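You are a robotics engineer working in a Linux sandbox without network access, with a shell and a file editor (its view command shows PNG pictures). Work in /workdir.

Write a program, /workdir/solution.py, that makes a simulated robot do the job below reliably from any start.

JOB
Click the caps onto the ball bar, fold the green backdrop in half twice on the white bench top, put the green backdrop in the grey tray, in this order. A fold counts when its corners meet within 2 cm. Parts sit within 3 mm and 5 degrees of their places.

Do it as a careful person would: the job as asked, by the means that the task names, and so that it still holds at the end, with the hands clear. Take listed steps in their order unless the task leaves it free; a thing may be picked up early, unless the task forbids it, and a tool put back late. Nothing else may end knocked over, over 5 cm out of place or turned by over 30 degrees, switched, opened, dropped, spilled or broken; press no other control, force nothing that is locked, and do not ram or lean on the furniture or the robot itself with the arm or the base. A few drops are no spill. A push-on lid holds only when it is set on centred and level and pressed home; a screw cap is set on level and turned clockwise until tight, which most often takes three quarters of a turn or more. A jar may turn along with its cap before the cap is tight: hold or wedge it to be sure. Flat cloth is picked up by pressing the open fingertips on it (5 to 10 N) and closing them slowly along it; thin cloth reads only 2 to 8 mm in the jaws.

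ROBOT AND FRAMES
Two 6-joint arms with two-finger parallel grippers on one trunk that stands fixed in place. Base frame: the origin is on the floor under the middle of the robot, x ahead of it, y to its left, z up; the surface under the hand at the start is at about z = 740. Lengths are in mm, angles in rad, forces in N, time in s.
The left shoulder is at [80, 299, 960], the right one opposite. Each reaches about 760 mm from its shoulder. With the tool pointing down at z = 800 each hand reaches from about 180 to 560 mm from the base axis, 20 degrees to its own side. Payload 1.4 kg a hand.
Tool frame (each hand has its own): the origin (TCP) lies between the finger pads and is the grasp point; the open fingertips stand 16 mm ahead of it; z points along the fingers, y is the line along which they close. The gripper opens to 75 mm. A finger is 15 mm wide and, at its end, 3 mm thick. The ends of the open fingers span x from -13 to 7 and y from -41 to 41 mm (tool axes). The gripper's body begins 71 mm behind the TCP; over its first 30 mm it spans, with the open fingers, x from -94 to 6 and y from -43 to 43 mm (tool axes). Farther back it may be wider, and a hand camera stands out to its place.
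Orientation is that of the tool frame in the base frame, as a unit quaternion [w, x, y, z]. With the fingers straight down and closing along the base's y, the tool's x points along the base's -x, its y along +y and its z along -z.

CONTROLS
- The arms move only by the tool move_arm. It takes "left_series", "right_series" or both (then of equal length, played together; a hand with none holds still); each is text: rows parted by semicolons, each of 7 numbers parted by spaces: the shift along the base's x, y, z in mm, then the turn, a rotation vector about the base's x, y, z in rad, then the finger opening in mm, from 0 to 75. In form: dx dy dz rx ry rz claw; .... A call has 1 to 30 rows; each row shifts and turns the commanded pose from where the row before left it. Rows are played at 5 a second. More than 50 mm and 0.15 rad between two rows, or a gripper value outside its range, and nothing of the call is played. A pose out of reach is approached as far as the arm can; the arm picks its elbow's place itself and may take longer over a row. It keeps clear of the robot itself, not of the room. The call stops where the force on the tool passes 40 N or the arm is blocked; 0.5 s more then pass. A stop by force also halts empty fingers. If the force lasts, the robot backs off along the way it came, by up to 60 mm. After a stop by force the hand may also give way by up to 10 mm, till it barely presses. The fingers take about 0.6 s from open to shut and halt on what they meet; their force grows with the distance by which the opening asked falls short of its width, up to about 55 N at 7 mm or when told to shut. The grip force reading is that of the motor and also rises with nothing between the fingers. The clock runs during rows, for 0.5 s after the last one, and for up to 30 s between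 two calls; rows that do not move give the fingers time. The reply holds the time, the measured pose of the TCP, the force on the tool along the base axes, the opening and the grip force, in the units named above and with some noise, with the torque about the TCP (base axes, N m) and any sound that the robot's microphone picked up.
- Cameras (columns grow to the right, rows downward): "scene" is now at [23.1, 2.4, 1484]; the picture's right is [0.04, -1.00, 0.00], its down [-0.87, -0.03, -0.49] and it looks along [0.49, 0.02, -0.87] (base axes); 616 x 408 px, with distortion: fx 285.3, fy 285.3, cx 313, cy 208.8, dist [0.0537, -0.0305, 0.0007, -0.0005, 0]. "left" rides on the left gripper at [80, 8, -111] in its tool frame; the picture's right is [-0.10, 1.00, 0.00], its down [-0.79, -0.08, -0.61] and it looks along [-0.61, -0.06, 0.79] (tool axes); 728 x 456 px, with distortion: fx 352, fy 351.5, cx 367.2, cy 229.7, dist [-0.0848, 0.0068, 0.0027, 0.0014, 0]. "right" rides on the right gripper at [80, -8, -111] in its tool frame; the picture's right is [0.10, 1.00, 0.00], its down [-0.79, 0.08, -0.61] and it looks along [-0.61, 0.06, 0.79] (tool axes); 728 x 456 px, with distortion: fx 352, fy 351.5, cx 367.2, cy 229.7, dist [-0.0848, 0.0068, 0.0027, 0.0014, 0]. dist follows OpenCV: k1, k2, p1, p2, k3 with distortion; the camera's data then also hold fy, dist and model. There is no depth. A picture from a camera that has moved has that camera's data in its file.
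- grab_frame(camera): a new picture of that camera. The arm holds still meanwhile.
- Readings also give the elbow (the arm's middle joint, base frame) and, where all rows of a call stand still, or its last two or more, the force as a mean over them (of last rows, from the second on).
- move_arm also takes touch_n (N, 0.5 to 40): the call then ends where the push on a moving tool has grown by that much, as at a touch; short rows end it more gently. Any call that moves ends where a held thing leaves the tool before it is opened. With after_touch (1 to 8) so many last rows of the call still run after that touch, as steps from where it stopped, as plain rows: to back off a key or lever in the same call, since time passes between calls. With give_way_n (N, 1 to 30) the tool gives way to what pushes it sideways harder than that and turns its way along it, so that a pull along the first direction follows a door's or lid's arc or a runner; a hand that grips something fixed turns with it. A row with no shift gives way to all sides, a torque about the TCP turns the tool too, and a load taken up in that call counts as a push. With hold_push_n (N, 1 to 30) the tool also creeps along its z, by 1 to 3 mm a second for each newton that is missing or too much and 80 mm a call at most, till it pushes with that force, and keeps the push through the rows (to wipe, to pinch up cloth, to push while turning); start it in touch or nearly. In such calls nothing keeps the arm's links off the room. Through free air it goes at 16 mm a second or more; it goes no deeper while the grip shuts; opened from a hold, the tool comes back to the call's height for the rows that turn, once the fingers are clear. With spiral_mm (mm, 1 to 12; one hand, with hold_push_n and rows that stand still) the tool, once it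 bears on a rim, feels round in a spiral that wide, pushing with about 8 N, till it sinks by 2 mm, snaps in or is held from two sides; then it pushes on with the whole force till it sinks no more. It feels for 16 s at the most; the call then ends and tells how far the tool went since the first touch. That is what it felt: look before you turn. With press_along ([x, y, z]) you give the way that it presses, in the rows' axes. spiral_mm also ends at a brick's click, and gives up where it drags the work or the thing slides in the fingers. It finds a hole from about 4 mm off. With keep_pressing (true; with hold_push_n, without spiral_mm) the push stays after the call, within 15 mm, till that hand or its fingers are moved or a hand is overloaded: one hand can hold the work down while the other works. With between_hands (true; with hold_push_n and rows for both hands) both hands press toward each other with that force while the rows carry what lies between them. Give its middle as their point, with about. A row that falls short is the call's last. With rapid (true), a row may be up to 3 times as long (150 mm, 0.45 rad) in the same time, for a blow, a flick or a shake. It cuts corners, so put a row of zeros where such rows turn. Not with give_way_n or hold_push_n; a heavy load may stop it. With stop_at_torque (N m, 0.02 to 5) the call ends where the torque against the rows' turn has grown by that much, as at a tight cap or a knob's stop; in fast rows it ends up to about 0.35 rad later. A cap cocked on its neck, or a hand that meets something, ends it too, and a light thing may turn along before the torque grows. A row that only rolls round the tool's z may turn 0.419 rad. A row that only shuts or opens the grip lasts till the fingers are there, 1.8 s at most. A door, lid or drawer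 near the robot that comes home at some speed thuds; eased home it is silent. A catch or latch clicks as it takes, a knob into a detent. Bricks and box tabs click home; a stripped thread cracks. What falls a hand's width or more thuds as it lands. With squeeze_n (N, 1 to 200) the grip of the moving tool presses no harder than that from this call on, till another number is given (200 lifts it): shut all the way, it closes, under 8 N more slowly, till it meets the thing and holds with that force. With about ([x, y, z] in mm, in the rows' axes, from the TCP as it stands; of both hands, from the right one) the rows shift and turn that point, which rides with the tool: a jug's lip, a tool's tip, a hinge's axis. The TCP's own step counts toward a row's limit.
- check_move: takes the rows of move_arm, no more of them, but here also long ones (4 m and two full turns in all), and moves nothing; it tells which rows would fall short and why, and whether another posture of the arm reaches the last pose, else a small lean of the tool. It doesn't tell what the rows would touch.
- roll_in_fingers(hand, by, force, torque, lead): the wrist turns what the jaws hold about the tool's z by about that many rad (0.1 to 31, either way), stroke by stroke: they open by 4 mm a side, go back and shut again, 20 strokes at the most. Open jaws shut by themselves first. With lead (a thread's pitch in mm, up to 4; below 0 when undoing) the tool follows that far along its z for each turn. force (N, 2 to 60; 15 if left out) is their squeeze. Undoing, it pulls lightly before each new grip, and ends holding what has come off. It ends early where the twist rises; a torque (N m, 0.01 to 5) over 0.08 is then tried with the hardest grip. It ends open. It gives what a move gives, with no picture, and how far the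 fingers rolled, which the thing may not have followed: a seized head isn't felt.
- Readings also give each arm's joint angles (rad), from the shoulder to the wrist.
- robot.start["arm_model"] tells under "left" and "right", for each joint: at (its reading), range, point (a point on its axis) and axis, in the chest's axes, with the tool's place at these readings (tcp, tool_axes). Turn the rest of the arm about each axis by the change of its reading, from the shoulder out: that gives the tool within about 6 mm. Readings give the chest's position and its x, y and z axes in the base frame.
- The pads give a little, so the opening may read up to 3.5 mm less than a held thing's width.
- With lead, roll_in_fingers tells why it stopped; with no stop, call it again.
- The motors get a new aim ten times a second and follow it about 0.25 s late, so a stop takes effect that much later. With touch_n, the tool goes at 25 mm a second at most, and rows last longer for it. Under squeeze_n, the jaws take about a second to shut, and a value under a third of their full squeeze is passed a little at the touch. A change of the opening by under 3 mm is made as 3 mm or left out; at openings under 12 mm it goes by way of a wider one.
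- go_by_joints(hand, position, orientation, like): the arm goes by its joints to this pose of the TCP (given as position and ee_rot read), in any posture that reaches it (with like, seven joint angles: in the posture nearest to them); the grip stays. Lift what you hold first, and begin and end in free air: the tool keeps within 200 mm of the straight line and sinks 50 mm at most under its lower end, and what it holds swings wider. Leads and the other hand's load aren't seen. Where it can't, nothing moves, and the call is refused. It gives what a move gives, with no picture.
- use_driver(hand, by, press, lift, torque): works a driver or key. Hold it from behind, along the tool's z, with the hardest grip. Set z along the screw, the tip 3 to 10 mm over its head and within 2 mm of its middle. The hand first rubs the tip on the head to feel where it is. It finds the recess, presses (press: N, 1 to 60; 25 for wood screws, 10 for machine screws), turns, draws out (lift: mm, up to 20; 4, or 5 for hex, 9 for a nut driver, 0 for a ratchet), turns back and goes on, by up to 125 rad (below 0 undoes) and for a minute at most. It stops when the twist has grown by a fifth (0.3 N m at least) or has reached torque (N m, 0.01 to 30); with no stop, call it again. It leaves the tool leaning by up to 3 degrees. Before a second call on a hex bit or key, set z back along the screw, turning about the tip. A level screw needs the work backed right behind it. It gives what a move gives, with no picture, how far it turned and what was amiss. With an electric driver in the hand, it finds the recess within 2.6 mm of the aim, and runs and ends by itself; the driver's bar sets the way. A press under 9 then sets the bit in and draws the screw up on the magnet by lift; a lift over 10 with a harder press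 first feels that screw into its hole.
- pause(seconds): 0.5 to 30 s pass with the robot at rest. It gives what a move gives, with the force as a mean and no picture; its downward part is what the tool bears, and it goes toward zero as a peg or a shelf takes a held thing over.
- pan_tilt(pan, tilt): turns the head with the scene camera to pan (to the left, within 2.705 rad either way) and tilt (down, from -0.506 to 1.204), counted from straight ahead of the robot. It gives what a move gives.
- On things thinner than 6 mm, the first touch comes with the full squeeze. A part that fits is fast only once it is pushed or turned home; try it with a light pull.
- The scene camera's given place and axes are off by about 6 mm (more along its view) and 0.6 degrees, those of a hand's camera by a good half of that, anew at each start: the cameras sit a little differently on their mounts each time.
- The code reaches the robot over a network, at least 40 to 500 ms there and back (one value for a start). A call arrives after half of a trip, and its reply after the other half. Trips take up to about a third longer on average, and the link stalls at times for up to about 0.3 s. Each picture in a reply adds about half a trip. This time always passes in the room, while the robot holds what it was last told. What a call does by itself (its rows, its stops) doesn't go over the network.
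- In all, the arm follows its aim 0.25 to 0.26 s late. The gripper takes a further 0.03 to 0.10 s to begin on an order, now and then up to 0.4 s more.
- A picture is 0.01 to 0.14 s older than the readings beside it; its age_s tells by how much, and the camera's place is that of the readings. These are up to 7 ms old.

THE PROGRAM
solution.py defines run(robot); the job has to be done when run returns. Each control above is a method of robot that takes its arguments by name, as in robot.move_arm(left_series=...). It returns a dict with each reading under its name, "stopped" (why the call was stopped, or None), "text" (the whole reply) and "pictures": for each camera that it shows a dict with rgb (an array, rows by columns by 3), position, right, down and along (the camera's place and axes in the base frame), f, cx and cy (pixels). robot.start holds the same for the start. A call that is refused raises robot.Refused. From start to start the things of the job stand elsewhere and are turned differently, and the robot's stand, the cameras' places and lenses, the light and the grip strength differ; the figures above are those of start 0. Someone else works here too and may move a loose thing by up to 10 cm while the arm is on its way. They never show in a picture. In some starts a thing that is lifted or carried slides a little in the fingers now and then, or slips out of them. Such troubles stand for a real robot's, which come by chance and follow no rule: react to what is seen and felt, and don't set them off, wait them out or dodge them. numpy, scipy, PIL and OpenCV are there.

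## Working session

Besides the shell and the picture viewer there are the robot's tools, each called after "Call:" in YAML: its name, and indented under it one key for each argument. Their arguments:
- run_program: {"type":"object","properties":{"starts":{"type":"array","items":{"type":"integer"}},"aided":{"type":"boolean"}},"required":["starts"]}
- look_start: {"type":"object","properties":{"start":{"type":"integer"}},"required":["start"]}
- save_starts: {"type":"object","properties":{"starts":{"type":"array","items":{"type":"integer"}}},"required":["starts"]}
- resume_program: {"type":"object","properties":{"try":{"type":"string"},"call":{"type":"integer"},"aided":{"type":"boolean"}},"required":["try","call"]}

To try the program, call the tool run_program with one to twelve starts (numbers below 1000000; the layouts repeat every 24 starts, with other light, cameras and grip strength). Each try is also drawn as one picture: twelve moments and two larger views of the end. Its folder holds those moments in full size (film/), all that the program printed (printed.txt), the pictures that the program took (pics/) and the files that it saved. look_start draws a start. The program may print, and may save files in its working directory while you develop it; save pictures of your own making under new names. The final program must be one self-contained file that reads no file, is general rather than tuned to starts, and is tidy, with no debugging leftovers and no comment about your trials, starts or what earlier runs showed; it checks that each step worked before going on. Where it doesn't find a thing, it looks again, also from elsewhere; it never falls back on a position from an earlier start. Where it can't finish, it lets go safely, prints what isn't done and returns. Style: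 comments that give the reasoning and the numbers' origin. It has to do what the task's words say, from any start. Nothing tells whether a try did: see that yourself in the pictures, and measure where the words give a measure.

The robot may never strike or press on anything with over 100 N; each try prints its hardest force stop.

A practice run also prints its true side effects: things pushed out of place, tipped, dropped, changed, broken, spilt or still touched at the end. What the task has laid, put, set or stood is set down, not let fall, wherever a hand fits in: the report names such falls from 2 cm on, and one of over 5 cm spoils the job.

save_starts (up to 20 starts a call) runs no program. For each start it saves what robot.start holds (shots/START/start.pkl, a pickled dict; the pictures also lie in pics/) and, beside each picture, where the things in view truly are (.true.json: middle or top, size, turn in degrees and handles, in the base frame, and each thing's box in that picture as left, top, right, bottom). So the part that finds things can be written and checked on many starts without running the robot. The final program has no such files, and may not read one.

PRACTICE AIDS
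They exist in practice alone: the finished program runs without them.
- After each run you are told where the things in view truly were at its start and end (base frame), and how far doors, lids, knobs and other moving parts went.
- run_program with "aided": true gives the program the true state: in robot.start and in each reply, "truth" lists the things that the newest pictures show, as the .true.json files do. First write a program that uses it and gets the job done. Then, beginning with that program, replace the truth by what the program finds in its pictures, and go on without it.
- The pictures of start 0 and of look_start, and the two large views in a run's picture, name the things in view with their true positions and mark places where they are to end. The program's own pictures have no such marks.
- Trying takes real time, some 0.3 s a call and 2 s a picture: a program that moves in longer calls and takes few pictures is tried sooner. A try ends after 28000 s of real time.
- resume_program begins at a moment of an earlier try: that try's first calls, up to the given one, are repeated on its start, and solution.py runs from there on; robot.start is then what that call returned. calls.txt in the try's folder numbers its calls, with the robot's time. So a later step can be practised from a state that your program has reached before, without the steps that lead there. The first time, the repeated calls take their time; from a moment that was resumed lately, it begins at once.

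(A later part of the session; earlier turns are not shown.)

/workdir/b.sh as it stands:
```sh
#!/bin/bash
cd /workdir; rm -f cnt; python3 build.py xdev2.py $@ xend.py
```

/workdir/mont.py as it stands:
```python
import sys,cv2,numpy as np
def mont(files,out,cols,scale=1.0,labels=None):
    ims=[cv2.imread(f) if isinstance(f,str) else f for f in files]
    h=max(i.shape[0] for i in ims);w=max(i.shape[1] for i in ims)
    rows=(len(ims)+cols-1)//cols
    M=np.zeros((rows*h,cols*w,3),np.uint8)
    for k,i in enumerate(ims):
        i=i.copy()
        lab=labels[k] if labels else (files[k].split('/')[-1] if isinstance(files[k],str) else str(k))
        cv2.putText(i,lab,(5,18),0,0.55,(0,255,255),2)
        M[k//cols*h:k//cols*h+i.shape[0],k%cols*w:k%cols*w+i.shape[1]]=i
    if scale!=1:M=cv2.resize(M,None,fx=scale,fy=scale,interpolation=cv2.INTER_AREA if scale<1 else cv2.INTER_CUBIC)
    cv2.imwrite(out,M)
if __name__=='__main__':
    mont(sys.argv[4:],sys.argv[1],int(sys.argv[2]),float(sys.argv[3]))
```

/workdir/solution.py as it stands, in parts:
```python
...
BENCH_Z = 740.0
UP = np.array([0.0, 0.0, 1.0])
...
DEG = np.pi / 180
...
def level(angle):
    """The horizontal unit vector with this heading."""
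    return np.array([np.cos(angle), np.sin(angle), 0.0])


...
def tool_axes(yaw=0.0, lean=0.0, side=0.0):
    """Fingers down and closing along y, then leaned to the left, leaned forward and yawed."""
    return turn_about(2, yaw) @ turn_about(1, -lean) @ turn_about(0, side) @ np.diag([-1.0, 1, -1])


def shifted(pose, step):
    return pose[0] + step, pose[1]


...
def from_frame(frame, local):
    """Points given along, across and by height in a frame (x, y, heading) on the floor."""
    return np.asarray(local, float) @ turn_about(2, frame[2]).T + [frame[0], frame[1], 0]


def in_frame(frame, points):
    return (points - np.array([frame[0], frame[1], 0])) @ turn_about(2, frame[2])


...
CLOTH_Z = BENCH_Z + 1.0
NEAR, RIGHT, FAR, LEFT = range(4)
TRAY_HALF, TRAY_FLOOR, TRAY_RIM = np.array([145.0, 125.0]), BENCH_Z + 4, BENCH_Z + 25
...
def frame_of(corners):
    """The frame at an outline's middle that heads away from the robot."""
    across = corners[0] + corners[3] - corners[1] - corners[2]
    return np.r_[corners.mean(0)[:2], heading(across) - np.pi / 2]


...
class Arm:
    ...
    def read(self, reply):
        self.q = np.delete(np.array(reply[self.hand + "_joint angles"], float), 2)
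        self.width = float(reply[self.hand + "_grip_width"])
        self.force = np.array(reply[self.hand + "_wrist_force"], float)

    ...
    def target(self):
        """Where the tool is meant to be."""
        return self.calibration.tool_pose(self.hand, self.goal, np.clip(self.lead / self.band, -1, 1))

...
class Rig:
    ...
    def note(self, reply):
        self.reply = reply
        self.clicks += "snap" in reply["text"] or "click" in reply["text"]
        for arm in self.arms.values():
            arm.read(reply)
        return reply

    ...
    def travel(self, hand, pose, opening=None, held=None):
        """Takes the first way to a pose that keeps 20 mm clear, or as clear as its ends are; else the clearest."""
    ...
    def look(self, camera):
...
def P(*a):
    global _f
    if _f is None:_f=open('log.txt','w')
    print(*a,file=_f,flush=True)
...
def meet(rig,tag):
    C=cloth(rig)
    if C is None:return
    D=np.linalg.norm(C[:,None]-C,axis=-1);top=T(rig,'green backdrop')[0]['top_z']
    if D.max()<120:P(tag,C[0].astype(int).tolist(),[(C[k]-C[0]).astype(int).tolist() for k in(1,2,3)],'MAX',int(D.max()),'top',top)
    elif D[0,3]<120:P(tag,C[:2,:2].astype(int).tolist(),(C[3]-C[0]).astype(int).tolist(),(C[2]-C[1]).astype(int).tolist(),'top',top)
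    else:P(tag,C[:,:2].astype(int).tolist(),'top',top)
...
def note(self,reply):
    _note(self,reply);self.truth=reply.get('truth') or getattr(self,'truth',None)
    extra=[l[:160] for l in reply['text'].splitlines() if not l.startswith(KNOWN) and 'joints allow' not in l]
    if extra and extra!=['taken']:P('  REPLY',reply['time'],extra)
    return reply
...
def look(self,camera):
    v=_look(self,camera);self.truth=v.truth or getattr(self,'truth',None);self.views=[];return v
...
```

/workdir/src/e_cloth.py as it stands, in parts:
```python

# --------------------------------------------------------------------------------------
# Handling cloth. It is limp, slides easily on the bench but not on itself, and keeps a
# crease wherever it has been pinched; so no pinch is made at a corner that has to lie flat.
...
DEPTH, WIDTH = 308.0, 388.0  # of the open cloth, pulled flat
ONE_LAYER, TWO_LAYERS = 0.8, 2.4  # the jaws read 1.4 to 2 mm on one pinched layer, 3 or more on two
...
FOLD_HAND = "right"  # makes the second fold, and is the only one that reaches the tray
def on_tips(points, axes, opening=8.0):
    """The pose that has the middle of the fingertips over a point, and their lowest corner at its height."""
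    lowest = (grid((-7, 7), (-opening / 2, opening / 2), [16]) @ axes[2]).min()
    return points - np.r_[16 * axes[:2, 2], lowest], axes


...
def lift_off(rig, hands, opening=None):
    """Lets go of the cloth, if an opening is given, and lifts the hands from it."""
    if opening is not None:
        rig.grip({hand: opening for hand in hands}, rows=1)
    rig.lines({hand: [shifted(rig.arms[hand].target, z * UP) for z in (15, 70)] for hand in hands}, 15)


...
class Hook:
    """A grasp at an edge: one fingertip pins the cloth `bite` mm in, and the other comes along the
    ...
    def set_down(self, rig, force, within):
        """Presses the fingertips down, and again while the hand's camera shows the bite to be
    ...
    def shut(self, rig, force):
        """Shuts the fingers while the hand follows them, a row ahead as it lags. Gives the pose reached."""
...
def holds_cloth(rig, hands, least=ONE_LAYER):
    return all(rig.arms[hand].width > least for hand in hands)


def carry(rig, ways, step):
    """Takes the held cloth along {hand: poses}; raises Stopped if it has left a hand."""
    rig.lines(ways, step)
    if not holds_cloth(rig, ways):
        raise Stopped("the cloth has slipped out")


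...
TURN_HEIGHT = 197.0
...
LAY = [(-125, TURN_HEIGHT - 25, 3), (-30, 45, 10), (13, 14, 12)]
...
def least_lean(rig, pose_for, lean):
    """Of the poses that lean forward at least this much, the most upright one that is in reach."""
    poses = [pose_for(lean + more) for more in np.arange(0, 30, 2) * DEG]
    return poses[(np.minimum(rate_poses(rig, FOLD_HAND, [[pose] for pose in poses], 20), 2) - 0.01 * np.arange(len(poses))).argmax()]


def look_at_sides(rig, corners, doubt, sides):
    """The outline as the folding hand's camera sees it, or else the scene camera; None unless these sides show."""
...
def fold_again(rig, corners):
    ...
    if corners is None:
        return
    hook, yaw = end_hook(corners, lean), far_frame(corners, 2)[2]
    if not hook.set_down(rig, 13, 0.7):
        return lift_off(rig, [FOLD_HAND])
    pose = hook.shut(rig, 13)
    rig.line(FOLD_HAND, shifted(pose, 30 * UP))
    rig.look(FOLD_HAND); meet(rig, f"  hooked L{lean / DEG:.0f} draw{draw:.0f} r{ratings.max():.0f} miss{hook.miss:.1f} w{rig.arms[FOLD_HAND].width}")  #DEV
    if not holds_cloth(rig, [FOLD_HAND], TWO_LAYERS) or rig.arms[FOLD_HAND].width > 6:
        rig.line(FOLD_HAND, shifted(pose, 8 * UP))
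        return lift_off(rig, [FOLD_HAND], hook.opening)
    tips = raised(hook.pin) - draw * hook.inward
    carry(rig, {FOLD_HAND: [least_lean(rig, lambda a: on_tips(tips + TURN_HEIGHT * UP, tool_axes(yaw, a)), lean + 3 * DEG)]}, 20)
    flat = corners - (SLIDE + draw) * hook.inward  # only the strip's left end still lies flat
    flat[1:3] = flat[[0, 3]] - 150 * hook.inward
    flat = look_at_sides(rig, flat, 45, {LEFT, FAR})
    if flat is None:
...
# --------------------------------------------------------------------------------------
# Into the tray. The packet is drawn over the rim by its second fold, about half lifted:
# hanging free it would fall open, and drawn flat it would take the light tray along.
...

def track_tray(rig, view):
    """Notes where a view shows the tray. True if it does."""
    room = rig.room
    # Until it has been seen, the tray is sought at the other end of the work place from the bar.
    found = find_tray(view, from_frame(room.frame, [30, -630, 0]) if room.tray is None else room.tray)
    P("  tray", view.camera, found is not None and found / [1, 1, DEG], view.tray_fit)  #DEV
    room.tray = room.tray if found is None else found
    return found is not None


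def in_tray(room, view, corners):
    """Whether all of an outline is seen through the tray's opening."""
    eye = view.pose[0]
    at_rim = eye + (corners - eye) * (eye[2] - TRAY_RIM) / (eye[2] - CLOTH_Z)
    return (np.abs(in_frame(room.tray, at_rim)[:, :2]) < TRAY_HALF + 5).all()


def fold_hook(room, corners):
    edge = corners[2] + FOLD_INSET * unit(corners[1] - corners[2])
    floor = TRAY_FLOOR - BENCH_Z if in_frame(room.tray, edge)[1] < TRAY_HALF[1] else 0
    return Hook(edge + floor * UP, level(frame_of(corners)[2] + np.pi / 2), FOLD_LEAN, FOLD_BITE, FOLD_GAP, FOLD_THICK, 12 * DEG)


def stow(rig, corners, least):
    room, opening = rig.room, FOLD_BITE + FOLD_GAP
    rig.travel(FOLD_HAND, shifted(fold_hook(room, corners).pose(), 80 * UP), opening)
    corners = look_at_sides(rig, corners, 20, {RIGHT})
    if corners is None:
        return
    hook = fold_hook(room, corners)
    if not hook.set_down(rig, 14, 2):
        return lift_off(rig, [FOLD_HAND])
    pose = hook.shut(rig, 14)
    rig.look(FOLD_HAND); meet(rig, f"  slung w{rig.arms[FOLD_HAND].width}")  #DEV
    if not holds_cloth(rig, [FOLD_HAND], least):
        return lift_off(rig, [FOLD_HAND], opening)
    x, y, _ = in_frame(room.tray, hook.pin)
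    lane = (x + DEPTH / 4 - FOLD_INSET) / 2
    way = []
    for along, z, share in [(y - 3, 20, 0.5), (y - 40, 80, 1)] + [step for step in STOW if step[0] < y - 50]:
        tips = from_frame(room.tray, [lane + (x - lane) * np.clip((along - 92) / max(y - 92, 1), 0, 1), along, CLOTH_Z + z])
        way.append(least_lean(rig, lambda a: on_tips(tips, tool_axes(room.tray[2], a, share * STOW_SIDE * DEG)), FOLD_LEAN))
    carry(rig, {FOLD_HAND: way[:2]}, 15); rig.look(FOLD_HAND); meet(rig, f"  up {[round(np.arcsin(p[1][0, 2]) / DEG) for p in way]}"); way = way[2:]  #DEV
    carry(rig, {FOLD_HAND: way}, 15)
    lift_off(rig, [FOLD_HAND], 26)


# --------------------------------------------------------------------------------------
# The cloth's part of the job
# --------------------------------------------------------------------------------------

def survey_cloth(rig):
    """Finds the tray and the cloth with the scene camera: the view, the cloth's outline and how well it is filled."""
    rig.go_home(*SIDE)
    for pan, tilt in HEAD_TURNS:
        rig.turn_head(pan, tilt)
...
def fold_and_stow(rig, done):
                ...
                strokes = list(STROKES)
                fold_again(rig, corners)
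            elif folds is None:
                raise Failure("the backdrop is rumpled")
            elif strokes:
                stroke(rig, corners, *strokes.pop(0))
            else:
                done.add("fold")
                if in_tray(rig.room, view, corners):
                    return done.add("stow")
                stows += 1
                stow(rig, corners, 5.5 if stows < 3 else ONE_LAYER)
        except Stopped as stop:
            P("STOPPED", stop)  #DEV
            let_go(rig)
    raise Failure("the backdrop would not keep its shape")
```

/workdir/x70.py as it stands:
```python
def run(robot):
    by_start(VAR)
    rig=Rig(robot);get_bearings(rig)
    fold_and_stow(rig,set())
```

```bash
cd /workdir && python3 - <<'E'
import re
s=open('src/e_cloth.py').read()
a=s.index('# Into the tray.');b=s.index('def track_tray')
s=s[:a]+'''# Into the tray. The packet is taken by its second fold, which holds all its layers, and
# carried hanging free: drawn over the rim, it would shear and take the light tray along.
# --------------------------------------------------------------------------------------

FOLD_BITE, FOLD_GAP, FOLD_LEAN = 58.0, 11.0, 5 * DEG
ALL_LAYERS = 6.8  # the jaws read 7 to 10 mm on the whole packet doubled, and less if its lowest layer is left out
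LANE = -20.0  # the packet's x in the tray's frame: a little to the near side, for the arm's reach


'''+s[b:]
a=s.index('def fold_hook');b=s.index('# --------------------------------------------------------------------------------------\n# The cloth\'s part')
s=s[:a]+'''def fold_hook(room, corners):
    edge = (corners[1] + corners[2]) / 2
    floor = TRAY_FLOOR - BENCH_Z if in_frame(room.tray, edge)[1] < TRAY_HALF[1] else 0
    return Hook(edge + floor * UP, level(frame_of(corners)[2] + np.pi / 2), FOLD_LEAN, FOLD_BITE, FOLD_GAP, 4.7, 12 * DEG)


def stow(rig, corners, least):
    room, opening = rig.room, FOLD_BITE + FOLD_GAP
    rig.travel(FOLD_HAND, shifted(fold_hook(room, corners).pose(), 80 * UP), opening)
    corners = look_at_sides(rig, corners, 20, {RIGHT})
    if corners is None:
        return
    hook = fold_hook(room, corners)
    if not hook.set_down(rig, 14, 2):
        return lift_off(rig, [FOLD_HAND])
    hook.shut(rig, 14)
    rig.look(FOLD_HAND); meet(rig, f"  slung w{rig.arms[FOLD_HAND].width}")  #DEV
    if not holds_cloth(rig, [FOLD_HAND], least):
        return lift_off(rig, [FOLD_HAND], opening)

    def pose(x, y, z, yaw=room.tray[2]):
        return least_lean(rig, lambda lean: on_tips(from_frame(room.tray, [x, y, CLOTH_Z + z]), tool_axes(yaw, lean)), FOLD_LEAN)

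    x, y, _ = in_frame(room.tray, hook.pin)
    length = WIDTH / 2 - FOLD_BITE
    droop = np.hypot(length, DEPTH / 4)  # the corners hang lowest
    rise = [pose(x, y - back, z, frame_of(corners)[2]) for back, z in ((3, 20), (15, 110), (25, droop + 32))]
    carry(rig, {FOLD_HAND: [*rise, pose(LANE, 108, droop + 32)]}, 15)
    rig.note(rig.robot.pause(seconds=1))  # for the swinging to die down
    rig.look(FOLD_HAND); meet(rig, f"  Thang {[round(np.arcsin(p[1][0, 2]) / DEG) for p in rise]}")  #DEV
    # The open end touches down near the left wall and trails, until it lies at about y = 85.
    ramp = [(104, droop - 8), (55, length - 15), (110 - length, 45), (88 - length, 14)]
    carry(rig, {FOLD_HAND: [pose(LANE, y, z) for y, z in ramp]}, 10)
    rig.look(FOLD_HAND); meet(rig, f"  Tdown {round(np.arcsin(rig.arms[FOLD_HAND].target[1][0, 2]) / DEG)}")  #DEV
    lift_off(rig, [FOLD_HAND], 26)


'''+s[b:]
s=s.replace("stow(rig, corners, 5.5 if stows < 3 else ONE_LAYER)","stow(rig, corners, ALL_LAYERS if stows < 3 else ONE_LAYER)")
s=s.replace("< TRAY_HALF + 5).all()","< TRAY_HALF + 10).all()")
s=s.replace("rig.arms[FOLD_HAND].width > 6:","rig.arms[FOLD_HAND].width > 7:")
s=s.replace('''                if in_tray(rig.room, view, corners):''','''                P("  where", in_frame(rig.room.tray, corners)[:, :2].round().ravel())  #DEV
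                if in_tray(rig.room, view, corners):''')
open('src/e_cloth.py','w').write(s)
E
cat > xv.py <<'E'
VAR=[((50,51,52,53,54,55),dict(TURN_HEIGHT=197.,LAY=[(-125,172,3),(-30,45,10),(20,14,12)])),
((56,57,58,59,60,61),dict(TURN_HEIGHT=204.,LAY=[(-125,179,3),(-25,48,10),(21,14,12)])),
((50,53,56,59),dict(FOLD_BITE=52.)),((51,54,57,60),dict(FOLD_BITE=58.)),((52,55,58,61),dict(FOLD_BITE=64.))]
E
./b.sh x70.py xv.py; python3 -c "import ast;ast.parse(open('solution.py').read())"
```

```text
(no output)
```

Call:
run_program:
  starts: [50,51,52,53,54,55,56,57,58,59,60,61]
  aided: true

```text
start 50: the program ran to its end; ended at 367 s after 210 calls; force stops 0; side effects: none; picture: runs/203_start50/film.png
truly, at the start (base frame, mm): sphere cap middle [546.0, 408.0, 759.0], turned -100.0 degrees; sphere cap middle [461.0, 503.0, 759.0], turned 75.0 degrees; sphere cap middle [444.0, 432.0, 759.0], turned -157.0 degrees; green backdrop middle [492.0, 82.0, 741.0], its own corners [[313.0, 247.0, 741.0], [368.0, -129.0, 741.0], [673.0, -83.0, 741.0], [615.0, 291.0, 742.0]], 99% lying open; white bench top top [598.0, -245.0, 740.0], turned -90.0 degrees; tray top [565.0, -274.0, 744.0], turned -85.0 degrees; ball bar middle [483.0, 340.0, 771.0], turned -90.0 degrees
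truly, at the end (base frame, mm): sphere cap middle [546.0, 408.0, 759.0], turned -100.0 degrees; sphere cap middle [461.0, 503.0, 759.0], turned 75.0 degrees; sphere cap middle [641.0, 464.0, 759.0], turned -38.0 degrees; sphere cap middle [444.0, 432.0, 759.0], turned -157.0 degrees; green backdrop middle [545.0, -276.0, 749.0], its own corners [[620.0, -197.0, 745.0], [618.0, -182.0, 753.0], [613.0, -170.0, 750.0], [619.0, -198.0, 747.0]], 26% lying open; white bench top top [598.0, -245.0, 740.0], turned -90.0 degrees; tray top [565.0, -274.0, 744.0], turned -85.0 degrees; ball bar middle [483.0, 340.0, 771.0], turned -90.0 degrees; hexagon post middle [451.0, -496.0, 776.0], turned -90.0 degrees; grey tray middle [565.0, -274.0, 752.0], turned -85.0 degrees; hexagon post middle [509.0, -496.0, 776.0], turned -90.0 degrees

start 51: the program ran to its end; ended at 416 s after 215 calls; force stops 0; side effects: none; picture: runs/203_start51/film.png
truly, at the start (base frame, mm): sphere cap middle [516.0, 562.0, 759.0], turned -4.0 degrees; sphere cap middle [274.0, 516.0, 759.0], turned 90.0 degrees; sphere cap middle [376.0, 471.0, 759.0], turned 172.0 degrees; sphere cap middle [659.0, 474.0, 759.0], turned 48.0 degrees; green backdrop middle [440.0, 135.0, 741.0], its own corners [[278.0, 316.0, 741.0], [296.0, -63.0, 741.0], [604.0, -47.0, 741.0], [582.0, 331.0, 742.0]], 98% lying open; white bench top top [548.0, -195.0, 740.0], turned -90.0 degrees; tray top [536.0, -239.0, 744.0], turned -91.0 degrees; ball bar middle [433.0, 390.0, 771.0], turned -90.0 degrees
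truly, at the end (base frame, mm): sphere cap middle [516.0, 562.0, 759.0], turned -4.0 degrees; sphere cap middle [274.0, 516.0, 759.0], turned 90.0 degrees; sphere cap middle [376.0, 471.0, 759.0], turned 172.0 degrees; sphere cap middle [659.0, 474.0, 759.0], turned 48.0 degrees; green backdrop middle [515.0, -240.0, 749.0], its own corners [[579.0, -150.0, 745.0], [592.0, -151.0, 752.0], [587.0, -138.0, 755.0], [583.0, -148.0, 748.0]], 26% lying open; white bench top top [548.0, -195.0, 740.0], turned -90.0 degrees; tray top [536.0, -239.0, 744.0], turned -91.0 degrees; hexagon post middle [401.0, -446.0, 776.0], turned -90.0 degrees; hexagon post middle [459.0, -446.0, 776.0], turned -90.0 degrees; ball bar middle [433.0, 390.0, 771.0], turned -90.0 degrees; hexagon post middle [517.0, -446.0, 776.0], turned -90.0 degrees; hexagon post middle [401.0, -504.0, 776.0], turned -90.0 degrees; hexagon post middle [459.0, -504.0, 776.0], turned -90.0 degrees; grey tray middle [536.0, -239.0, 752.0], turned -91.0 degrees; hexagon post middle [575.0, -446.0, 776.0], turned -90.0 degrees

start 52: the program ran to its end; ended at 404 s after 207 calls; force stops 0; side effects: none; picture: runs/203_start52/film.png
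truly, at the start (base frame, mm): sphere cap middle [381.0, 436.0, 759.0], turned -113.0 degrees; sphere cap middle [459.0, 395.0, 759.0], turned 19.0 degrees; sphere cap middle [662.0, 306.0, 759.0], turned 58.0 degrees; sphere cap middle [773.0, 304.0, 759.0], turned 151.0 degrees; green backdrop middle [551.0, 37.0, 741.0], its own corners [[384.0, 213.0, 741.0], [413.0, -165.0, 741.0], [720.0, -139.0, 741.0], [687.0, 238.0, 742.0]], 99% lying open; white bench top top [598.0, -295.0, 740.0], turned -90.0 degrees; tray top [534.0, -341.0, 744.0], turned -90.0 degrees; ball bar middle [483.0, 290.0, 771.0], turned -90.0 degrees
truly, at the end (base frame, mm): sphere cap middle [381.0, 436.0, 759.0], turned -113.0 degrees; sphere cap middle [459.0, 395.0, 759.0], turned 19.0 degrees; sphere cap middle [662.0, 306.0, 759.0], turned 58.0 degrees; sphere cap middle [773.0, 304.0, 759.0], turned 151.0 degrees; green backdrop middle [515.0, -328.0, 748.0], its own corners [[592.0, -239.0, 745.0], [580.0, -243.0, 753.0], [581.0, -231.0, 751.0], [592.0, -239.0, 747.0]], 26% lying open; white bench top top [598.0, -295.0, 740.0], turned -90.0 degrees; tray top [534.0, -341.0, 744.0], turned -90.0 degrees; ball bar middle [483.0, 290.0, 771.0], turned -90.0 degrees; grey tray middle [534.0, -341.0, 752.0], turned -90.0 degrees

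start 53: the program ran to its end; ended at 326 s after 198 calls; force stops 0; side effects: none; picture: runs/203_start53/film.png
truly, at the start (base frame, mm): sphere cap middle [363.0, 367.0, 759.0], turned -75.0 degrees; sphere cap middle [568.0, 369.0, 759.0], turned -92.0 degrees; sphere cap middle [272.0, 385.0, 759.0], turned 87.0 degrees; sphere cap middle [395.0, 459.0, 759.0], turned -61.0 degrees; green backdrop middle [439.0, 30.0, 741.0], its own corners [[249.0, 182.0, 741.0], [330.0, -189.0, 741.0], [631.0, -122.0, 741.0], [546.0, 247.0, 742.0]], 99% lying open; white bench top top [498.0, -295.0, 740.0], turned -90.0 degrees; tray top [395.0, -358.0, 744.0], turned -84.0 degrees; ball bar middle [383.0, 290.0, 771.0], turned -90.0 degrees; grey tray middle [395.0, -358.0, 752.0], turned -84.0 degrees
truly, at the end (base frame, mm): sphere cap middle [363.0, 367.0, 759.0], turned -75.0 degrees; sphere cap middle [568.0, 369.0, 759.0], turned -92.0 degrees; sphere cap middle [272.0, 385.0, 759.0], turned 87.0 degrees; sphere cap middle [395.0, 459.0, 759.0], turned -61.0 degrees; green backdrop middle [374.0, -358.0, 749.0], its own corners [[435.0, -264.0, 745.0], [432.0, -258.0, 753.0], [430.0, -247.0, 751.0], [435.0, -265.0, 747.0]], 25% lying open; white bench top top [498.0, -295.0, 740.0], turned -90.0 degrees; tray top [395.0, -358.0, 744.0], turned -84.0 degrees; ball bar middle [383.0, 290.0, 771.0], turned -90.0 degrees; grey tray middle [395.0, -358.0, 752.0], turned -84.0 degrees

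start 54: the program ran to its end; ended at 332 s after 177 calls; force stops 1, the hardest at 40 N; side effects: none; picture: runs/203_start54/film.png
truly, at the start (base frame, mm): sphere cap middle [308.0, 458.0, 759.0], turned -95.0 degrees; sphere cap middle [675.0, 287.0, 759.0], turned 16.0 degrees; sphere cap middle [237.0, 379.0, 759.0], turned 15.0 degrees; sphere cap middle [537.0, 457.0, 759.0], turned 102.0 degrees; green backdrop middle [433.0, 23.0, 741.0], its own corners [[256.0, 190.0, 741.0], [307.0, -187.0, 741.0], [612.0, -144.0, 741.0], [558.0, 231.0, 742.0]], 99% lying open; white bench top top [498.0, -295.0, 740.0], turned -90.0 degrees; tray top [404.0, -333.0, 744.0], turned -86.0 degrees; ball bar middle [383.0, 290.0, 771.0], turned -90.0 degrees; grey tray middle [404.0, -333.0, 752.0], turned -86.0 degrees
truly, at the end (base frame, mm): sphere cap middle [308.0, 458.0, 759.0], turned -95.0 degrees; sphere cap middle [675.0, 287.0, 759.0], turned 16.0 degrees; sphere cap middle [237.0, 379.0, 759.0], turned 15.0 degrees; sphere cap middle [537.0, 457.0, 759.0], turned 102.0 degrees; green backdrop middle [380.0, -326.0, 749.0], its own corners [[437.0, -229.0, 745.0], [440.0, -231.0, 757.0], [436.0, -219.0, 753.0], [438.0, -224.0, 747.0]], 25% lying open; white bench top top [498.0, -295.0, 740.0], turned -90.0 degrees; tray top [404.0, -333.0, 744.0], turned -86.0 degrees; ball bar middle [383.0, 290.0, 771.0], turned -90.0 degrees; grey tray middle [404.0, -333.0, 752.0], turned -86.0 degrees

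start 55: the program ran to its end; ended at 359 s after 183 calls; force stops 0; side effects: none; picture: runs/203_start55/film.png
truly, at the start (base frame, mm): sphere cap middle [369.0, 407.0, 759.0], turned 150.0 degrees; sphere cap middle [671.0, 347.0, 759.0], turned -40.0 degrees; sphere cap middle [475.0, 358.0, 759.0], turned -75.0 degrees; sphere cap middle [601.0, 382.0, 759.0], turned -87.0 degrees; green backdrop middle [534.0, 26.0, 741.0], its own corners [[373.0, 208.0, 741.0], [389.0, -171.0, 741.0], [697.0, -156.0, 741.0], [677.0, 222.0, 742.0]], 99% lying open; white bench top top [598.0, -295.0, 740.0], turned -90.0 degrees; tray top [553.0, -377.0, 744.0], turned -87.0 degrees; ball bar middle [483.0, 290.0, 771.0], turned -90.0 degrees
truly, at the end (base frame, mm): sphere cap middle [369.0, 407.0, 759.0], turned 150.0 degrees; sphere cap middle [671.0, 347.0, 759.0], turned -40.0 degrees; sphere cap middle [475.0, 358.0, 759.0], turned -75.0 degrees; sphere cap middle [601.0, 382.0, 759.0], turned -87.0 degrees; green backdrop middle [531.0, -357.0, 749.0], its own corners [[593.0, -256.0, 745.0], [602.0, -271.0, 753.0], [598.0, -258.0, 750.0], [594.0, -260.0, 747.0]], 25% lying open; white bench top top [598.0, -295.0, 740.0], turned -90.0 degrees; tray top [553.0, -377.0, 744.0], turned -87.0 degrees; ball bar middle [483.0, 290.0, 771.0], turned -90.0 degrees; grey tray middle [553.0, -377.0, 752.0], turned -87.0 degrees

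start 56: the program ran to its end; ended at 342 s after 195 calls; force stops 0; side effects: none; picture: runs/203_start56/film.png
truly, at the start (base frame, mm): sphere cap middle [396.0, 356.0, 759.0], turned -61.0 degrees; sphere cap middle [517.0, 349.0, 759.0], turned 155.0 degrees; sphere cap middle [564.0, 278.0, 759.0], turned 156.0 degrees; sphere cap middle [723.0, 272.0, 759.0], turned 1.0 degrees; green backdrop middle [544.0, -51.0, 741.0], its own corners [[375.0, 124.0, 741.0], [408.0, -254.0, 741.0], [714.0, -226.0, 741.0], [679.0, 150.0, 742.0]], 99% lying open; white bench top top [648.0, -395.0, 740.0], turned -90.0 degrees; tray top [537.0, -461.0, 744.0], turned -85.0 degrees; ball bar middle [533.0, 190.0, 771.0], turned -90.0 degrees; red reject bin middle [110.0, 561.0, 1010.0], turned 0.0 degrees
truly, at the end (base frame, mm): sphere cap middle [396.0, 356.0, 759.0], turned -61.0 degrees; sphere cap middle [517.0, 349.0, 759.0], turned 155.0 degrees; sphere cap middle [564.0, 278.0, 759.0], turned 156.0 degrees; sphere cap middle [723.0, 272.0, 759.0], turned 1.0 degrees; green backdrop middle [513.0, -450.0, 749.0], its own corners [[570.0, -358.0, 745.0], [575.0, -352.0, 756.0], [569.0, -339.0, 752.0], [569.0, -352.0, 747.0]], 26% lying open; white bench top top [648.0, -395.0, 740.0], turned -90.0 degrees; tray top [537.0, -461.0, 744.0], turned -85.0 degrees; ball bar middle [533.0, 190.0, 771.0], turned -90.0 degrees; red reject bin middle [110.0, 561.0, 1010.0], turned 0.0 degrees

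start 57: the program ran to its end; ended at 59 s after 33 calls; force stops 0; side effects: none; picture: runs/203_start57/film.png
truly, at the start (base frame, mm): sphere cap middle [479.0, 462.0, 759.0], turned -106.0 degrees; sphere cap middle [410.0, 474.0, 759.0], turned -73.0 degrees; sphere cap middle [641.0, 430.0, 759.0], turned 80.0 degrees; sphere cap middle [327.0, 424.0, 759.0], turned 62.0 degrees; green backdrop middle [524.0, 84.0, 741.0], its own corners [[344.0, 247.0, 741.0], [402.0, -128.0, 741.0], [706.0, -79.0, 741.0], [645.0, 294.0, 742.0]], 99% lying open; white bench top top [548.0, -245.0, 740.0], turned -90.0 degrees; tray top [513.0, -323.0, 744.0], turned -87.0 degrees; ball bar middle [433.0, 340.0, 771.0], turned -90.0 degrees
truly, at the end (base frame, mm): sphere cap middle [479.0, 462.0, 759.0], turned -106.0 degrees; sphere cap middle [410.0, 474.0, 759.0], turned -73.0 degrees; sphere cap middle [641.0, 430.0, 759.0], turned 80.0 degrees; sphere cap middle [327.0, 424.0, 759.0], turned 62.0 degrees; green backdrop middle [524.0, 84.0, 741.0], its own corners [[344.0, 247.0, 741.0], [402.0, -128.0, 741.0], [706.0, -79.0, 741.0], [645.0, 294.0, 742.0]], 99% lying open; white bench top top [548.0, -245.0, 740.0], turned -90.0 degrees; tray top [513.0, -323.0, 744.0], turned -87.0 degrees; ball bar middle [433.0, 340.0, 771.0], turned -90.0 degrees; grey tray middle [513.0, -323.0, 752.0], turned -87.0 degrees; hexagon post middle [401.0, -496.0, 776.0], turned -90.0 degrees; hexagon post middle [459.0, -496.0, 776.0], turned -90.0 degrees; hexagon post middle [517.0, -496.0, 776.0], turned -90.0 degrees

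start 58: the program ran to its end; ended at 392 s after 186 calls; force stops 0; side effects: none; picture: runs/203_start58/film.png
truly, at the start (base frame, mm): sphere cap middle [613.0, 347.0, 759.0], turned -86.0 degrees; sphere cap middle [408.0, 371.0, 759.0], turned -10.0 degrees; sphere cap middle [248.0, 357.0, 759.0], turned 78.0 degrees; sphere cap middle [350.0, 429.0, 759.0], turned 177.0 degrees; green backdrop middle [444.0, 21.0, 741.0], its own corners [[277.0, 197.0, 741.0], [306.0, -181.0, 741.0], [613.0, -156.0, 741.0], [580.0, 221.0, 742.0]], 99% lying open; white bench top top [498.0, -295.0, 740.0], turned -90.0 degrees; tray top [436.0, -350.0, 744.0], turned -103.0 degrees; ball bar middle [383.0, 290.0, 771.0], turned -90.0 degrees
truly, at the end (base frame, mm): sphere cap middle [613.0, 347.0, 759.0], turned -86.0 degrees; sphere cap middle [408.0, 371.0, 759.0], turned -10.0 degrees; sphere cap middle [248.0, 357.0, 759.0], turned 78.0 degrees; sphere cap middle [411.0, 460.0, 759.0], turned -59.0 degrees; green backdrop middle [418.0, -334.0, 751.0], its own corners [[498.0, -328.0, 745.0], [516.0, -276.0, 749.0], [520.0, -261.0, 749.0], [503.0, -315.0, 745.0]], 25% lying open; white bench top top [498.0, -295.0, 740.0], turned -90.0 degrees; tray top [436.0, -350.0, 744.0], turned -103.0 degrees; ball bar middle [383.0, 290.0, 771.0], turned -90.0 degrees; grey tray middle [436.0, -350.0, 752.0], turned -103.0 degrees

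start 59: the program ran to its end; ended at 313 s after 191 calls; force stops 0; side effects: none; picture: runs/203_start59/film.png
truly, at the start (base frame, mm): sphere cap middle [506.0, 302.0, 765.0], turned -75.0 degrees; sphere cap middle [701.0, 381.0, 759.0], turned -8.0 degrees; sphere cap middle [517.0, 391.0, 759.0], turned 7.0 degrees; sphere cap middle [432.0, 317.0, 759.0], turned 64.0 degrees; green backdrop middle [582.0, -9.0, 741.0], its own corners [[406.0, 158.0, 741.0], [455.0, -218.0, 741.0], [760.0, -177.0, 741.0], [708.0, 198.0, 742.0]], 99% lying open; white bench top top [648.0, -345.0, 740.0], turned -90.0 degrees; tray top [524.0, -404.0, 744.0], turned -92.0 degrees; ball bar middle [533.0, 240.0, 771.0], turned -90.0 degrees
truly, at the end (base frame, mm): sphere cap middle [506.0, 302.0, 765.0], turned -75.0 degrees; sphere cap middle [701.0, 381.0, 759.0], turned -8.0 degrees; sphere cap middle [517.0, 391.0, 759.0], turned 7.0 degrees; sphere cap middle [432.0, 317.0, 759.0], turned 64.0 degrees; green backdrop middle [502.0, -401.0, 749.0], its own corners [[567.0, -328.0, 745.0], [578.0, -315.0, 755.0], [572.0, -302.0, 751.0], [568.0, -310.0, 748.0]], 26% lying open; white bench top top [648.0, -345.0, 740.0], turned -90.0 degrees; tray top [524.0, -404.0, 744.0], turned -92.0 degrees; ball bar middle [533.0, 240.0, 771.0], turned -90.0 degrees; grey tray middle [524.0, -404.0, 752.0], turned -92.0 degrees

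start 60: the program ran to its end; ended at 349 s after 194 calls; force stops 0; side effects: none; picture: runs/203_start60/film.png
truly, at the start (base frame, mm): sphere cap middle [311.0, 491.0, 759.0], turned -34.0 degrees; sphere cap middle [412.0, 504.0, 759.0], turned -173.0 degrees; sphere cap middle [715.0, 315.0, 759.0], turned 50.0 degrees; sphere cap middle [403.0, 431.0, 759.0], turned -46.0 degrees; green backdrop middle [441.0, 65.0, 741.0], its own corners [[277.0, 244.0, 741.0], [300.0, -135.0, 741.0], [607.0, -114.0, 741.0], [581.0, 263.0, 742.0]], 99% lying open; white bench top top [548.0, -245.0, 740.0], turned -90.0 degrees; tray top [549.0, -313.0, 744.0], turned -99.0 degrees; ball bar middle [433.0, 340.0, 771.0], turned -90.0 degrees
truly, at the end (base frame, mm): sphere cap middle [311.0, 491.0, 759.0], turned -34.0 degrees; sphere cap middle [412.0, 504.0, 759.0], turned -173.0 degrees; sphere cap middle [715.0, 315.0, 759.0], turned 50.0 degrees; sphere cap middle [403.0, 431.0, 759.0], turned -46.0 degrees; green backdrop middle [531.0, -300.0, 750.0], its own corners [[617.0, -233.0, 745.0], [612.0, -220.0, 753.0], [611.0, -200.0, 756.0], [616.0, -235.0, 747.0]], 26% lying open; white bench top top [548.0, -245.0, 740.0], turned -90.0 degrees; tray top [549.0, -313.0, 744.0], turned -99.0 degrees; ball bar middle [433.0, 340.0, 771.0], turned -90.0 degrees; hexagon post middle [401.0, -496.0, 776.0], turned -90.0 degrees; hexagon post middle [459.0, -496.0, 776.0], turned -90.0 degrees; grey tray middle [549.0, -313.0, 752.0], turned -99.0 degrees; hexagon post middle [517.0, -496.0, 776.0], turned -90.0 degrees

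start 61: the program ran to its end; ended at 332 s after 195 calls; force stops 0; side effects: none; picture: runs/203_start61/film.png
truly, at the start (base frame, mm): sphere cap middle [421.0, 440.0, 759.0], turned 102.0 degrees; sphere cap middle [780.0, 318.0, 759.0], turned 35.0 degrees; sphere cap middle [340.0, 428.0, 759.0], turned 155.0 degrees; sphere cap middle [630.0, 377.0, 759.0], turned 15.0 degrees; green backdrop middle [499.0, 43.0, 741.0], its own corners [[338.0, 225.0, 741.0], [354.0, -154.0, 741.0], [662.0, -140.0, 741.0], [642.0, 238.0, 742.0]], 99% lying open; white bench top top [598.0, -295.0, 740.0], turned -90.0 degrees; tray top [487.0, -348.0, 744.0], turned -90.0 degrees; ball bar middle [483.0, 290.0, 771.0], turned -90.0 degrees; grey tray middle [487.0, -348.0, 752.0], turned -90.0 degrees
truly, at the end (base frame, mm): sphere cap middle [421.0, 440.0, 759.0], turned 102.0 degrees; sphere cap middle [780.0, 318.0, 759.0], turned 35.0 degrees; sphere cap middle [340.0, 428.0, 759.0], turned 155.0 degrees; sphere cap middle [630.0, 377.0, 759.0], turned 15.0 degrees; green backdrop middle [466.0, -355.0, 752.0], its own corners [[537.0, -269.0, 745.0], [544.0, -276.0, 753.0], [539.0, -266.0, 756.0], [539.0, -271.0, 747.0]], 24% lying open; white bench top top [598.0, -295.0, 740.0], turned -90.0 degrees; tray top [487.0, -348.0, 744.0], turned -90.0 degrees; ball bar middle [483.0, 290.0, 771.0], turned -90.0 degrees; grey tray middle [487.0, -348.0, 752.0], turned -90.0 degrees
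```

```bash
cd /workdir && python3 sum.py 203; cat runs/203_start57/log.txt | cut -c1-220 | tail -12; grep -E "slung|  T|true0|STOP|REPLY" runs/203_start58/log.txt | cut -c1-170
```

```text
50: 197.0,[(-125, 172, 3), (-30, 4 | F1x2[2,-3,2][2,2,1] L4 b40.7x5 w3.9 | 10,-1,9 10,2,6 2,-4,2=13/20 | b51.2 w8.1 | -2,15,8 -7,27,5 -1,-1,2=28/29
51: 197.0,[(-125, 172, 3), (-30, 4 | F1x4[0,-4,2][-1,2,2] L12 b39.6x2 w5.2 | 0,-4,5 -19,12,9 0,-3,2=25/29 | b58.8 w9.2 | 13,-1,7 8,12,10 4,2,3=17/29
52: 197.0,[(-125, 172, 3), (-30, 4 | F1x2[1,-2,3][0,1,2] L0 b40.2x3 w5.9 | 1,-4,8 0,1,4 1,-3,3=9/17 | b64.3 w8.2 | -12,-4,8 -11,8,6 0,0,2=14/30
53: 197.0,[(-125, 172, 3), (-30, 4 | F1x3[0,-2,2][0,3,1] L0 b40.4x2 w3.4 | -6,7,7 -1,16,6 0,-3,2=19/22 | b50.3 w8.3 | -3,6,8 -5,17,6 0,-1,2=19/36
54: 197.0,[(-125, 172, 3), (-30, 4 | F1x2[1,-3,2][2,2,1] L0 b40.4x1 w5.5 | REPLY 216.4 ['stopped in row 2 (right hand): the force on the tool pas | STOPPED stopped in row 2 (right hand): the force on the tool passed it | -4,2,13 -3,6,6 0,-3,2=13/20 | b57.4 w8.7 | 3,-2,12 -1,10,8 1,5,2=13/30
55: 197.0,[(-125, 172, 3), (-30, 4 | F1x2[0,-3,2][1,1,1] L0 b40.2x2 w6.3 | 8,-8,7 8,-5,5 0,-3,2=13/16 | b64.3 w7.6 | 9,-15,8 5,-2,5 1,-4,2=19/31
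56: 204.0,[(-125, 179, 3), (-25, 4 | F1x2[2,-3,2][1,2,1] L0 b39.5x4 w3.7 | -3,6,9 -6,15,4 1,-3,2=19/19 | b53.6 w9.2 | 5,6,11 -1,19,7 -1,6,2=20/30
57: 204.0,[(-125, 179, 3), (-25, 4 | EXC Failure('the backdrop or the tray was not found') ['run:fold_and_s
58: 204.0,[(-125, 179, 3), (-25, 4 | F1x2[0,-3,2][2,1,1] L0 b40.5x2 w3.8 | -3,4,8 -7,18,6 0,-3,2=22/31 | b63.5 w10.3 | 18,52,4 22,67,4 5,13,0=70/34
59: 204.0,[(-125, 179, 3), (-25, 4 | F1x2[0,-3,2][1,2,1] L0 b40.6x1 w4.4 | 3,1,8 2,7,5 -1,-3,2=10/21 | b52.4 w9.0 | 11,13,10 5,26,6 1,18,3=27/29
60: 204.0,[(-125, 179, 3), (-25, 4 | F1x2[-2,-2,2][1,3,2] L0 b40.2x2 w4.1 | 1,11,7 0,28,1 -1,-3,2=31/32 | b57.9 w8.9 | -5,13,8 -6,33,11 -1,-2,2=36/36
61: 204.0,[(-125, 179, 3), (-25, 4 | F1x2[0,-2,2][0,3,1] L0 b40.6x1 w3.6 | 1,-2,8 2,-2,6 0,-3,2=8/36 | b63.3 w6.7 | 1,4,8 1,1,6 -1,-3,2=9/38 | b64.3 w7.7 | 7,-7,8 2,3,11 2,-2,2=12/43
VARIANT {'TURN_HEIGHT': 204.0, 'LAY': [(-125, 179, 3), (-25, 48, 10), (21, 14, 12)], 'FOLD_BITE': 58.0}
  tray scene False (np.int64(51), np.int64(105), 105)
  tray scene False (np.int64(81), np.int64(125), 126)
  tray scene False (np.int64(48), np.int64(94), 94)
EXC Failure('the backdrop or the tray was not found') ['run:fold_and_stow(rig,set())', 'fold_and_stow:view, corners, fill = survey_cloth(rig)']
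  true0 [[277, 197], [306, -181], [613, -156], [580, 221]] top 752.0
  true0 [[508, 224], [484, -162]] [0, -3, 2] [2, 1, 1] top 747.0
  true0 [538, 48, 741] [[-3, 4, 8], [-7, 18, 6], [0, -3, 2]] MAX 22 top 771.0
  slung w10.3 [535, 43, 741] [[-5, 0, 8], [-8, 17, 7], [0, -4, 2]] MAX 23 top 772.0
  Thang [5, 5, 7] [507, -255, 766] [[17, 28, 24], [22, 12, 7], [-2, 6, 7]] MAX 40 top 949.0
  Tdown 5 [498, -328, 745] [[17, 51, 5], [22, 67, 5], [5, 13, 0]] MAX 70 top 787.0
  true0 [498, -328, 745] [[18, 52, 4], [22, 67, 4], [5, 13, 0]] MAX 70 top 774.0
```

```bash
cd /workdir && for s in 50 51 52 53 54 55 56 58 59 60 61; do echo -n "$s: "; grep -E "  T" runs/203_start$s/log.txt | cut -c1-170 | tr '\n' ' '; echo; done; grep -B6 -A3 "REPLY" runs/203_start54/log.txt | cut -c1-250; ls runs/203_start58/film runs/203_start58/pics | tail -22 | tr '\n' ' '
```

```text
50:   Thang [5, 5, 15] [612, -149, 781] [[16, 21, 31], [12, 15, 12], [0, 6, 8]] MAX 40 top 973.0   Tdown 7 [620, -198, 745] [[-2, 15, 8], [-7, 28, 5], [-1, 0, 2]] MAX 29 top 788.0 
51:   Thang [5, 9, 15] [587, -125, 779] [[22, 27, 34], [12, 17, 11], [5, 10, 11]] MAX 48 top 971.0   Tdown 5 [579, -150, 745] [[12, -1, 7], [8, 12, 10], [4, 2, 3]] MAX 17 top 789.0 
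52:   Thang [5, 5, 11] [595, -230, 768] [[-13, 14, 18], [-8, 7, 3], [0, 8, 9]] MAX 26 top 950.0   Tdown 5 [592, -239, 745] [[-12, -4, 7], [-11, 8, 6], [0, 0, 2]] MAX 14 top 785.0 
53:   Thang [5, 5, 7] [433, -236, 788] [[-3, 14, 2], [-2, 10, -11], [2, 7, 7]] MAX 18 top 961.0   Tdown 5 [435, -266, 745] [[-4, 6, 9], [-4, 17, 7], [0, -1, 2]] MAX 19 top 780.0 
54:   Thang [5, 5, 5] [435, -216, 764] [[8, 20, 24], [5, 11, 8], [2, 8, 9]] MAX 32 top 954.0   Tdown 5 [437, -229, 745] [[3, -3, 13], [-1, 10, 8], [1, 4, 2]] MAX 14 top 787.0 
55:   Thang [5, 5, 7] [597, -248, 763] [[10, 3, 23], [7, 1, 7], [2, -1, 7]] MAX 25 top 947.0   Tdown 5 [593, -257, 745] [[9, -15, 8], [4, -2, 5], [1, -4, 2]] MAX 19 top 780.0 
56:   TIGHT 40.10219283475499 [-22, -3, -7, -7, -60, -87, -26, -7, -15, -15, -84, -119, 8, 3, -10, -10, -60, -87] [ 0.6 -0.   2.5  0.1  1.6 -1.5] [ 0.5 -0.   2.5  0.2  1.5  1   Thang [5, 5, 5] [560, -339, 766] [[7, 24, 22], [5, 14, 7], [1, 8, 9]] MAX 33 top 956.0   Tdown 5 [570, -359, 745] [[5, 5, 11], [-1, 19, 7], [-1, 6, 2]] MAX 20 top 786.0 
58:   Thang [5, 5, 7] [507, -255, 766] [[17, 28, 24], [22, 12, 7], [-2, 6, 7]] MAX 40 top 949.0   Tdown 5 [498, -328, 745] [[17, 51, 5], [22, 67, 5], [5, 13, 0]] MAX 70 top 787.0 
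59:   Thang [5, 5, 5] [575, -289, 775] [[11, 24, 26], [7, 12, 9], [2, 6, 10]] MAX 37 top 966.0   Tdown 5 [567, -328, 745] [[10, 12, 10], [4, 26, 6], [1, 17, 4]] MAX 26 top 786.0 
60:   Thang [5, 5, 5] [631, -194, 795] [[6, 13, 7], [2, 9, -22], [-1, 5, 5]] MAX 29 top 966.0   Tdown 5 [617, -234, 745] [[-6, 12, 8], [-6, 34, 11], [-1, -2, 2]] MAX 37 top 785.0 
61:   Thang [5, 7, 13] [536, -234, 792] [[7, 16, 19], [4, 9, 7], [2, 6, 8]] MAX 25 top 962.0   Tdown 5 [537, -269, 745] [[6, -7, 8], [1, 3, 11], [1, -2, 2]] MAX 12 top 795.0 
  press right [-1.2  0.4 -1. ] [-0.3  0.4  0.1] 16.3
  bite 40.442132293874316 31
  hooked L0 draw9 r10 miss0.1 w5.5 [[501, 215], [474, -158]] [0, -3, 2] [17, 17, 10] top 781.0
  sides right {2, 3} [ 0.2 15.1  0.   0.  -1.1  0.  -4.6  9.3] ['', '', '', [-4, 1]]
  turn x-1 y-242 rot1 [[499, 112], [477, -164]] [0, -3, 2] [16, 15, 2] top 949.0
  down [3, 6, 6, 6] [500, 111, 741] [[-9, -49, 19], [-2, -28, 27], [0, -3, 3]] MAX 53 top 768.0
  REPLY 216.4 ['stopped in row 2 (right hand): the force on the tool passed its limit at 40 N (the readings are from after the stop); the commanded pose is now the measured one']
STOPPED stopped in row 2 (right hand): the force on the tool passed its limit at 40 N (the readings are from after the stop); the commanded pose is now the measured one
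  tray scene [ 398.4 -331.     4.2] (np.int64(90), np.int64(95), 95)
survey 222.6 2 [416.6  23.9  -1.7] [157.6 192.8] 0.91
156_scene.json 156_scene.png 168_scene.json 168_scene.png 180_scene.json 180_scene.png 193_scene.json 193_scene.png 196_right.json 196_right.png 199_right.json 199_right.png 207_right.json 207_right.png 209_right.json 209_right.png 212_right.json 212_right.png 215_right.json 215_right.png 220_scene.json 220_scene.png 
```

```bash
cd /workdir && sed -n '478,545p' src/b_vision.py; ls runs/203_start57/pics | grep scene.png | tr '\n' ' '; grep -n -B3 -A1 " 216.4" runs/203_start54/calls.txt | cut -c1-420
```

```text
    return True


def tray_body(tray):
    """The tray's outer shape; its corners are rounded."""
    return from_frame(tray, np.vstack([grid((-a, a), (-b, b), (BENCH_Z, TRAY_RIM)) for a, b in TRAY_HALF - 7 * np.eye(2)]))


def find_tray(view, near):
    """The tray's pose (x, y, heading) within 160 mm of a point, as a dark outline on the bench; or None."""
    hidden = view.hidden | grown(view.green, 3)
    poses = grid(*(np.arange(-160, 161, 8) + c for c in near[:2]), np.arange(-24, 25, 6) * DEG)
    ring = np.vstack([grid((-1, 1), np.linspace(-0.85, 0.85, 7)), grid(np.linspace(-0.85, 0.85, 7), (-1, 1))])
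    c, s, shades = np.cos(poses[:, 2:]), np.sin(poses[:, 2:]), []
    for margin in (-9, 15):  # just inside the outline and just outside it
        x, y = (ring * (TRAY_HALF + margin)).T
        points = np.stack([poses[:, :1] + c * x - s * y, poses[:, 1:2] + s * x + c * y, 0 * c * x + TRAY_RIM - 10], -1)
        shades.append(view.sample(np.where(hidden, np.nan, view.field["white"] + 0.02), view.pixels(points), np.nan))
    tray = poses[np.nan_to_num(np.clip(1 - shades[0] / shades[1], -0.25, 0.25)).sum(1).argmax()]
    pixel_size = np.linalg.norm(raised(tray) - view.pose[0]) / view.focal[0]
    for reach in np.array([16, 10, 6]) / pixel_size:
        points, pixels, normals = view.outline(tray_body(tray))
        found, strength = view.find_edges("dark", pixels, normals, reach, hidden)
        local, good = in_frame(tray, points), strength > 0.06

        def misfit(y):
            return ((view.pixels(from_frame(tray + y, local)) - found) * normals).sum(1)[good]

        step, _, r = robust_step(misfit, np.zeros(3), np.diag([0.01, 0.01, 100]), np.array([0.1, 0.1, 3e-4]), reach / 3)
        tray = tray + step
    fitting, shown = np.sum(np.abs(r) < 4.5 / pixel_size), np.sum(~view.sample(hidden, pixels, True))
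    view.tray_fit = fitting, shown, len(points)  #DEV
    return tray if fitting > max(0.65 * shown, 40) else None


# --------------------------------------------------------------------------------------
# Self-calibration
# --------------------------------------------------------------------------------------

class Calibration:
    """A Kalman filter over the errors of the readings and the places of fixed landmarks.

    A joint's true angle is its reading plus an offset, a share of its travel, and play that
    depends on which way the motor pulls; the tool and the arm's root are some mm out of place
    too. Each picture of the bar, or of the cloth's corners, measures the camera's true pose
    and so corrects these. The usual values and their spreads are from fits to such pictures.
    """

    ARM_USUAL = np.r_[np.array([0, -1.0, 0.8] + [0] * 9 + [-0.2, -0.09, -0.02, -0.1, -0.1, -0.07]) * DEG, 0.5, 0, -2.5, 0, 0, 0]
    ARM_SPREAD = np.r_[np.array([1.5, 0.8, 0.8, 3, 3, 3] + [0.6] * 6 + [0.08] * 6) * DEG, 1, 1, 2, 8, 4, 3]
    INDEX = {"left": np.arange(24), "right": np.arange(24, 48), "scene": np.arange(48, 54),
             "bar": np.arange(54, 57), "cloth": np.arange(57, 65)}
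    VIEW_SPREAD = np.array([0.5] * 3 + [0.15 * DEG] * 3)  # what the model leaves unexplained

    def __init__(self):
        self.x = np.r_[self.ARM_USUAL, self.ARM_USUAL, np.zeros(17)]
        self.cov = np.diag(np.r_[self.ARM_SPREAD, self.ARM_SPREAD, [5.0] * 3, [0.6 * DEG] * 3, np.ones(11)] ** 2)
        self.mount = {hand: nominal_mount(hand) for hand in SIDE}
        # The tool is read degrees wrong but only millimetres out of place, so these errors
        # must nearly cancel in the middle of the work space.
        for hand, s in SIDE.items():
            q = inverse(hand, np.array([430.0, 300 * s, 880]), tool_axes())[0]
            link = slopes(lambda x: self.tool_pose(hand, q, 0.0, x)[0], self.x, np.full(len(self.x), 1e-4))[1]
            self.cov -= self.cov @ link.T @ np.linalg.solve(link @ self.cov @ link.T + 3.0 ** 2 * np.eye(3), link @ self.cov)

    @property
    def bar(self):
        return self.x[self.INDEX["bar"]]
000_scene.png 004_scene.png 037_scene.png 039_scene.png 041_scene.png 114-114 212.9 s move_arm
115-115 215.1 s move_arm
116-116 215.3 s check_move
117:117 216.4 s move_arm
118-118 217.4 s go_by_joints
```

```bash
cd /workdir && python3 mont.py v/a.png 2 1 runs/203_start57/pics/037_scene.png runs/203_start57/pics/039_scene.png; sed -n 112,119p runs/203_start54/calls.txt; grep -n "HEAD_TURNS\|def turn_head" -A1 src/*.py | head -14
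```

```text
112 209.7 s grab_frame
113 210.9 s move_arm
114 212.9 s move_arm
115 215.1 s move_arm
116 215.3 s check_move
117 216.4 s move_arm
118 217.4 s go_by_joints
119 217.6 s check_move
src/c_motion.py:11:HEAD_TURNS = [(0.15, 1.03), (0.5, 0.95), (-0.2, 0.95)]  # (pan, tilt); the first shows all of the job
src/c_motion.py-12-# Raised high and pointing ahead, an arm hides nothing on the bench from the scene camera.
--
src/c_motion.py:286:    def turn_head(self, pan, tilt):
src/c_motion.py-287-        if self.head != (pan, tilt):
--
src/c_motion.py:389:    for pan, tilt in HEAD_TURNS:
src/c_motion.py-390-        rig.turn_head(pan, tilt)
--
src/d_caps.py:97:    for pan, tilt in HEAD_TURNS:
src/d_caps.py-98-        rig.turn_head(pan, tilt)
--
src/e_cloth.py:477:    for pan, tilt in HEAD_TURNS:
src/e_cloth.py-478-        rig.turn_head(pan, tilt)
```

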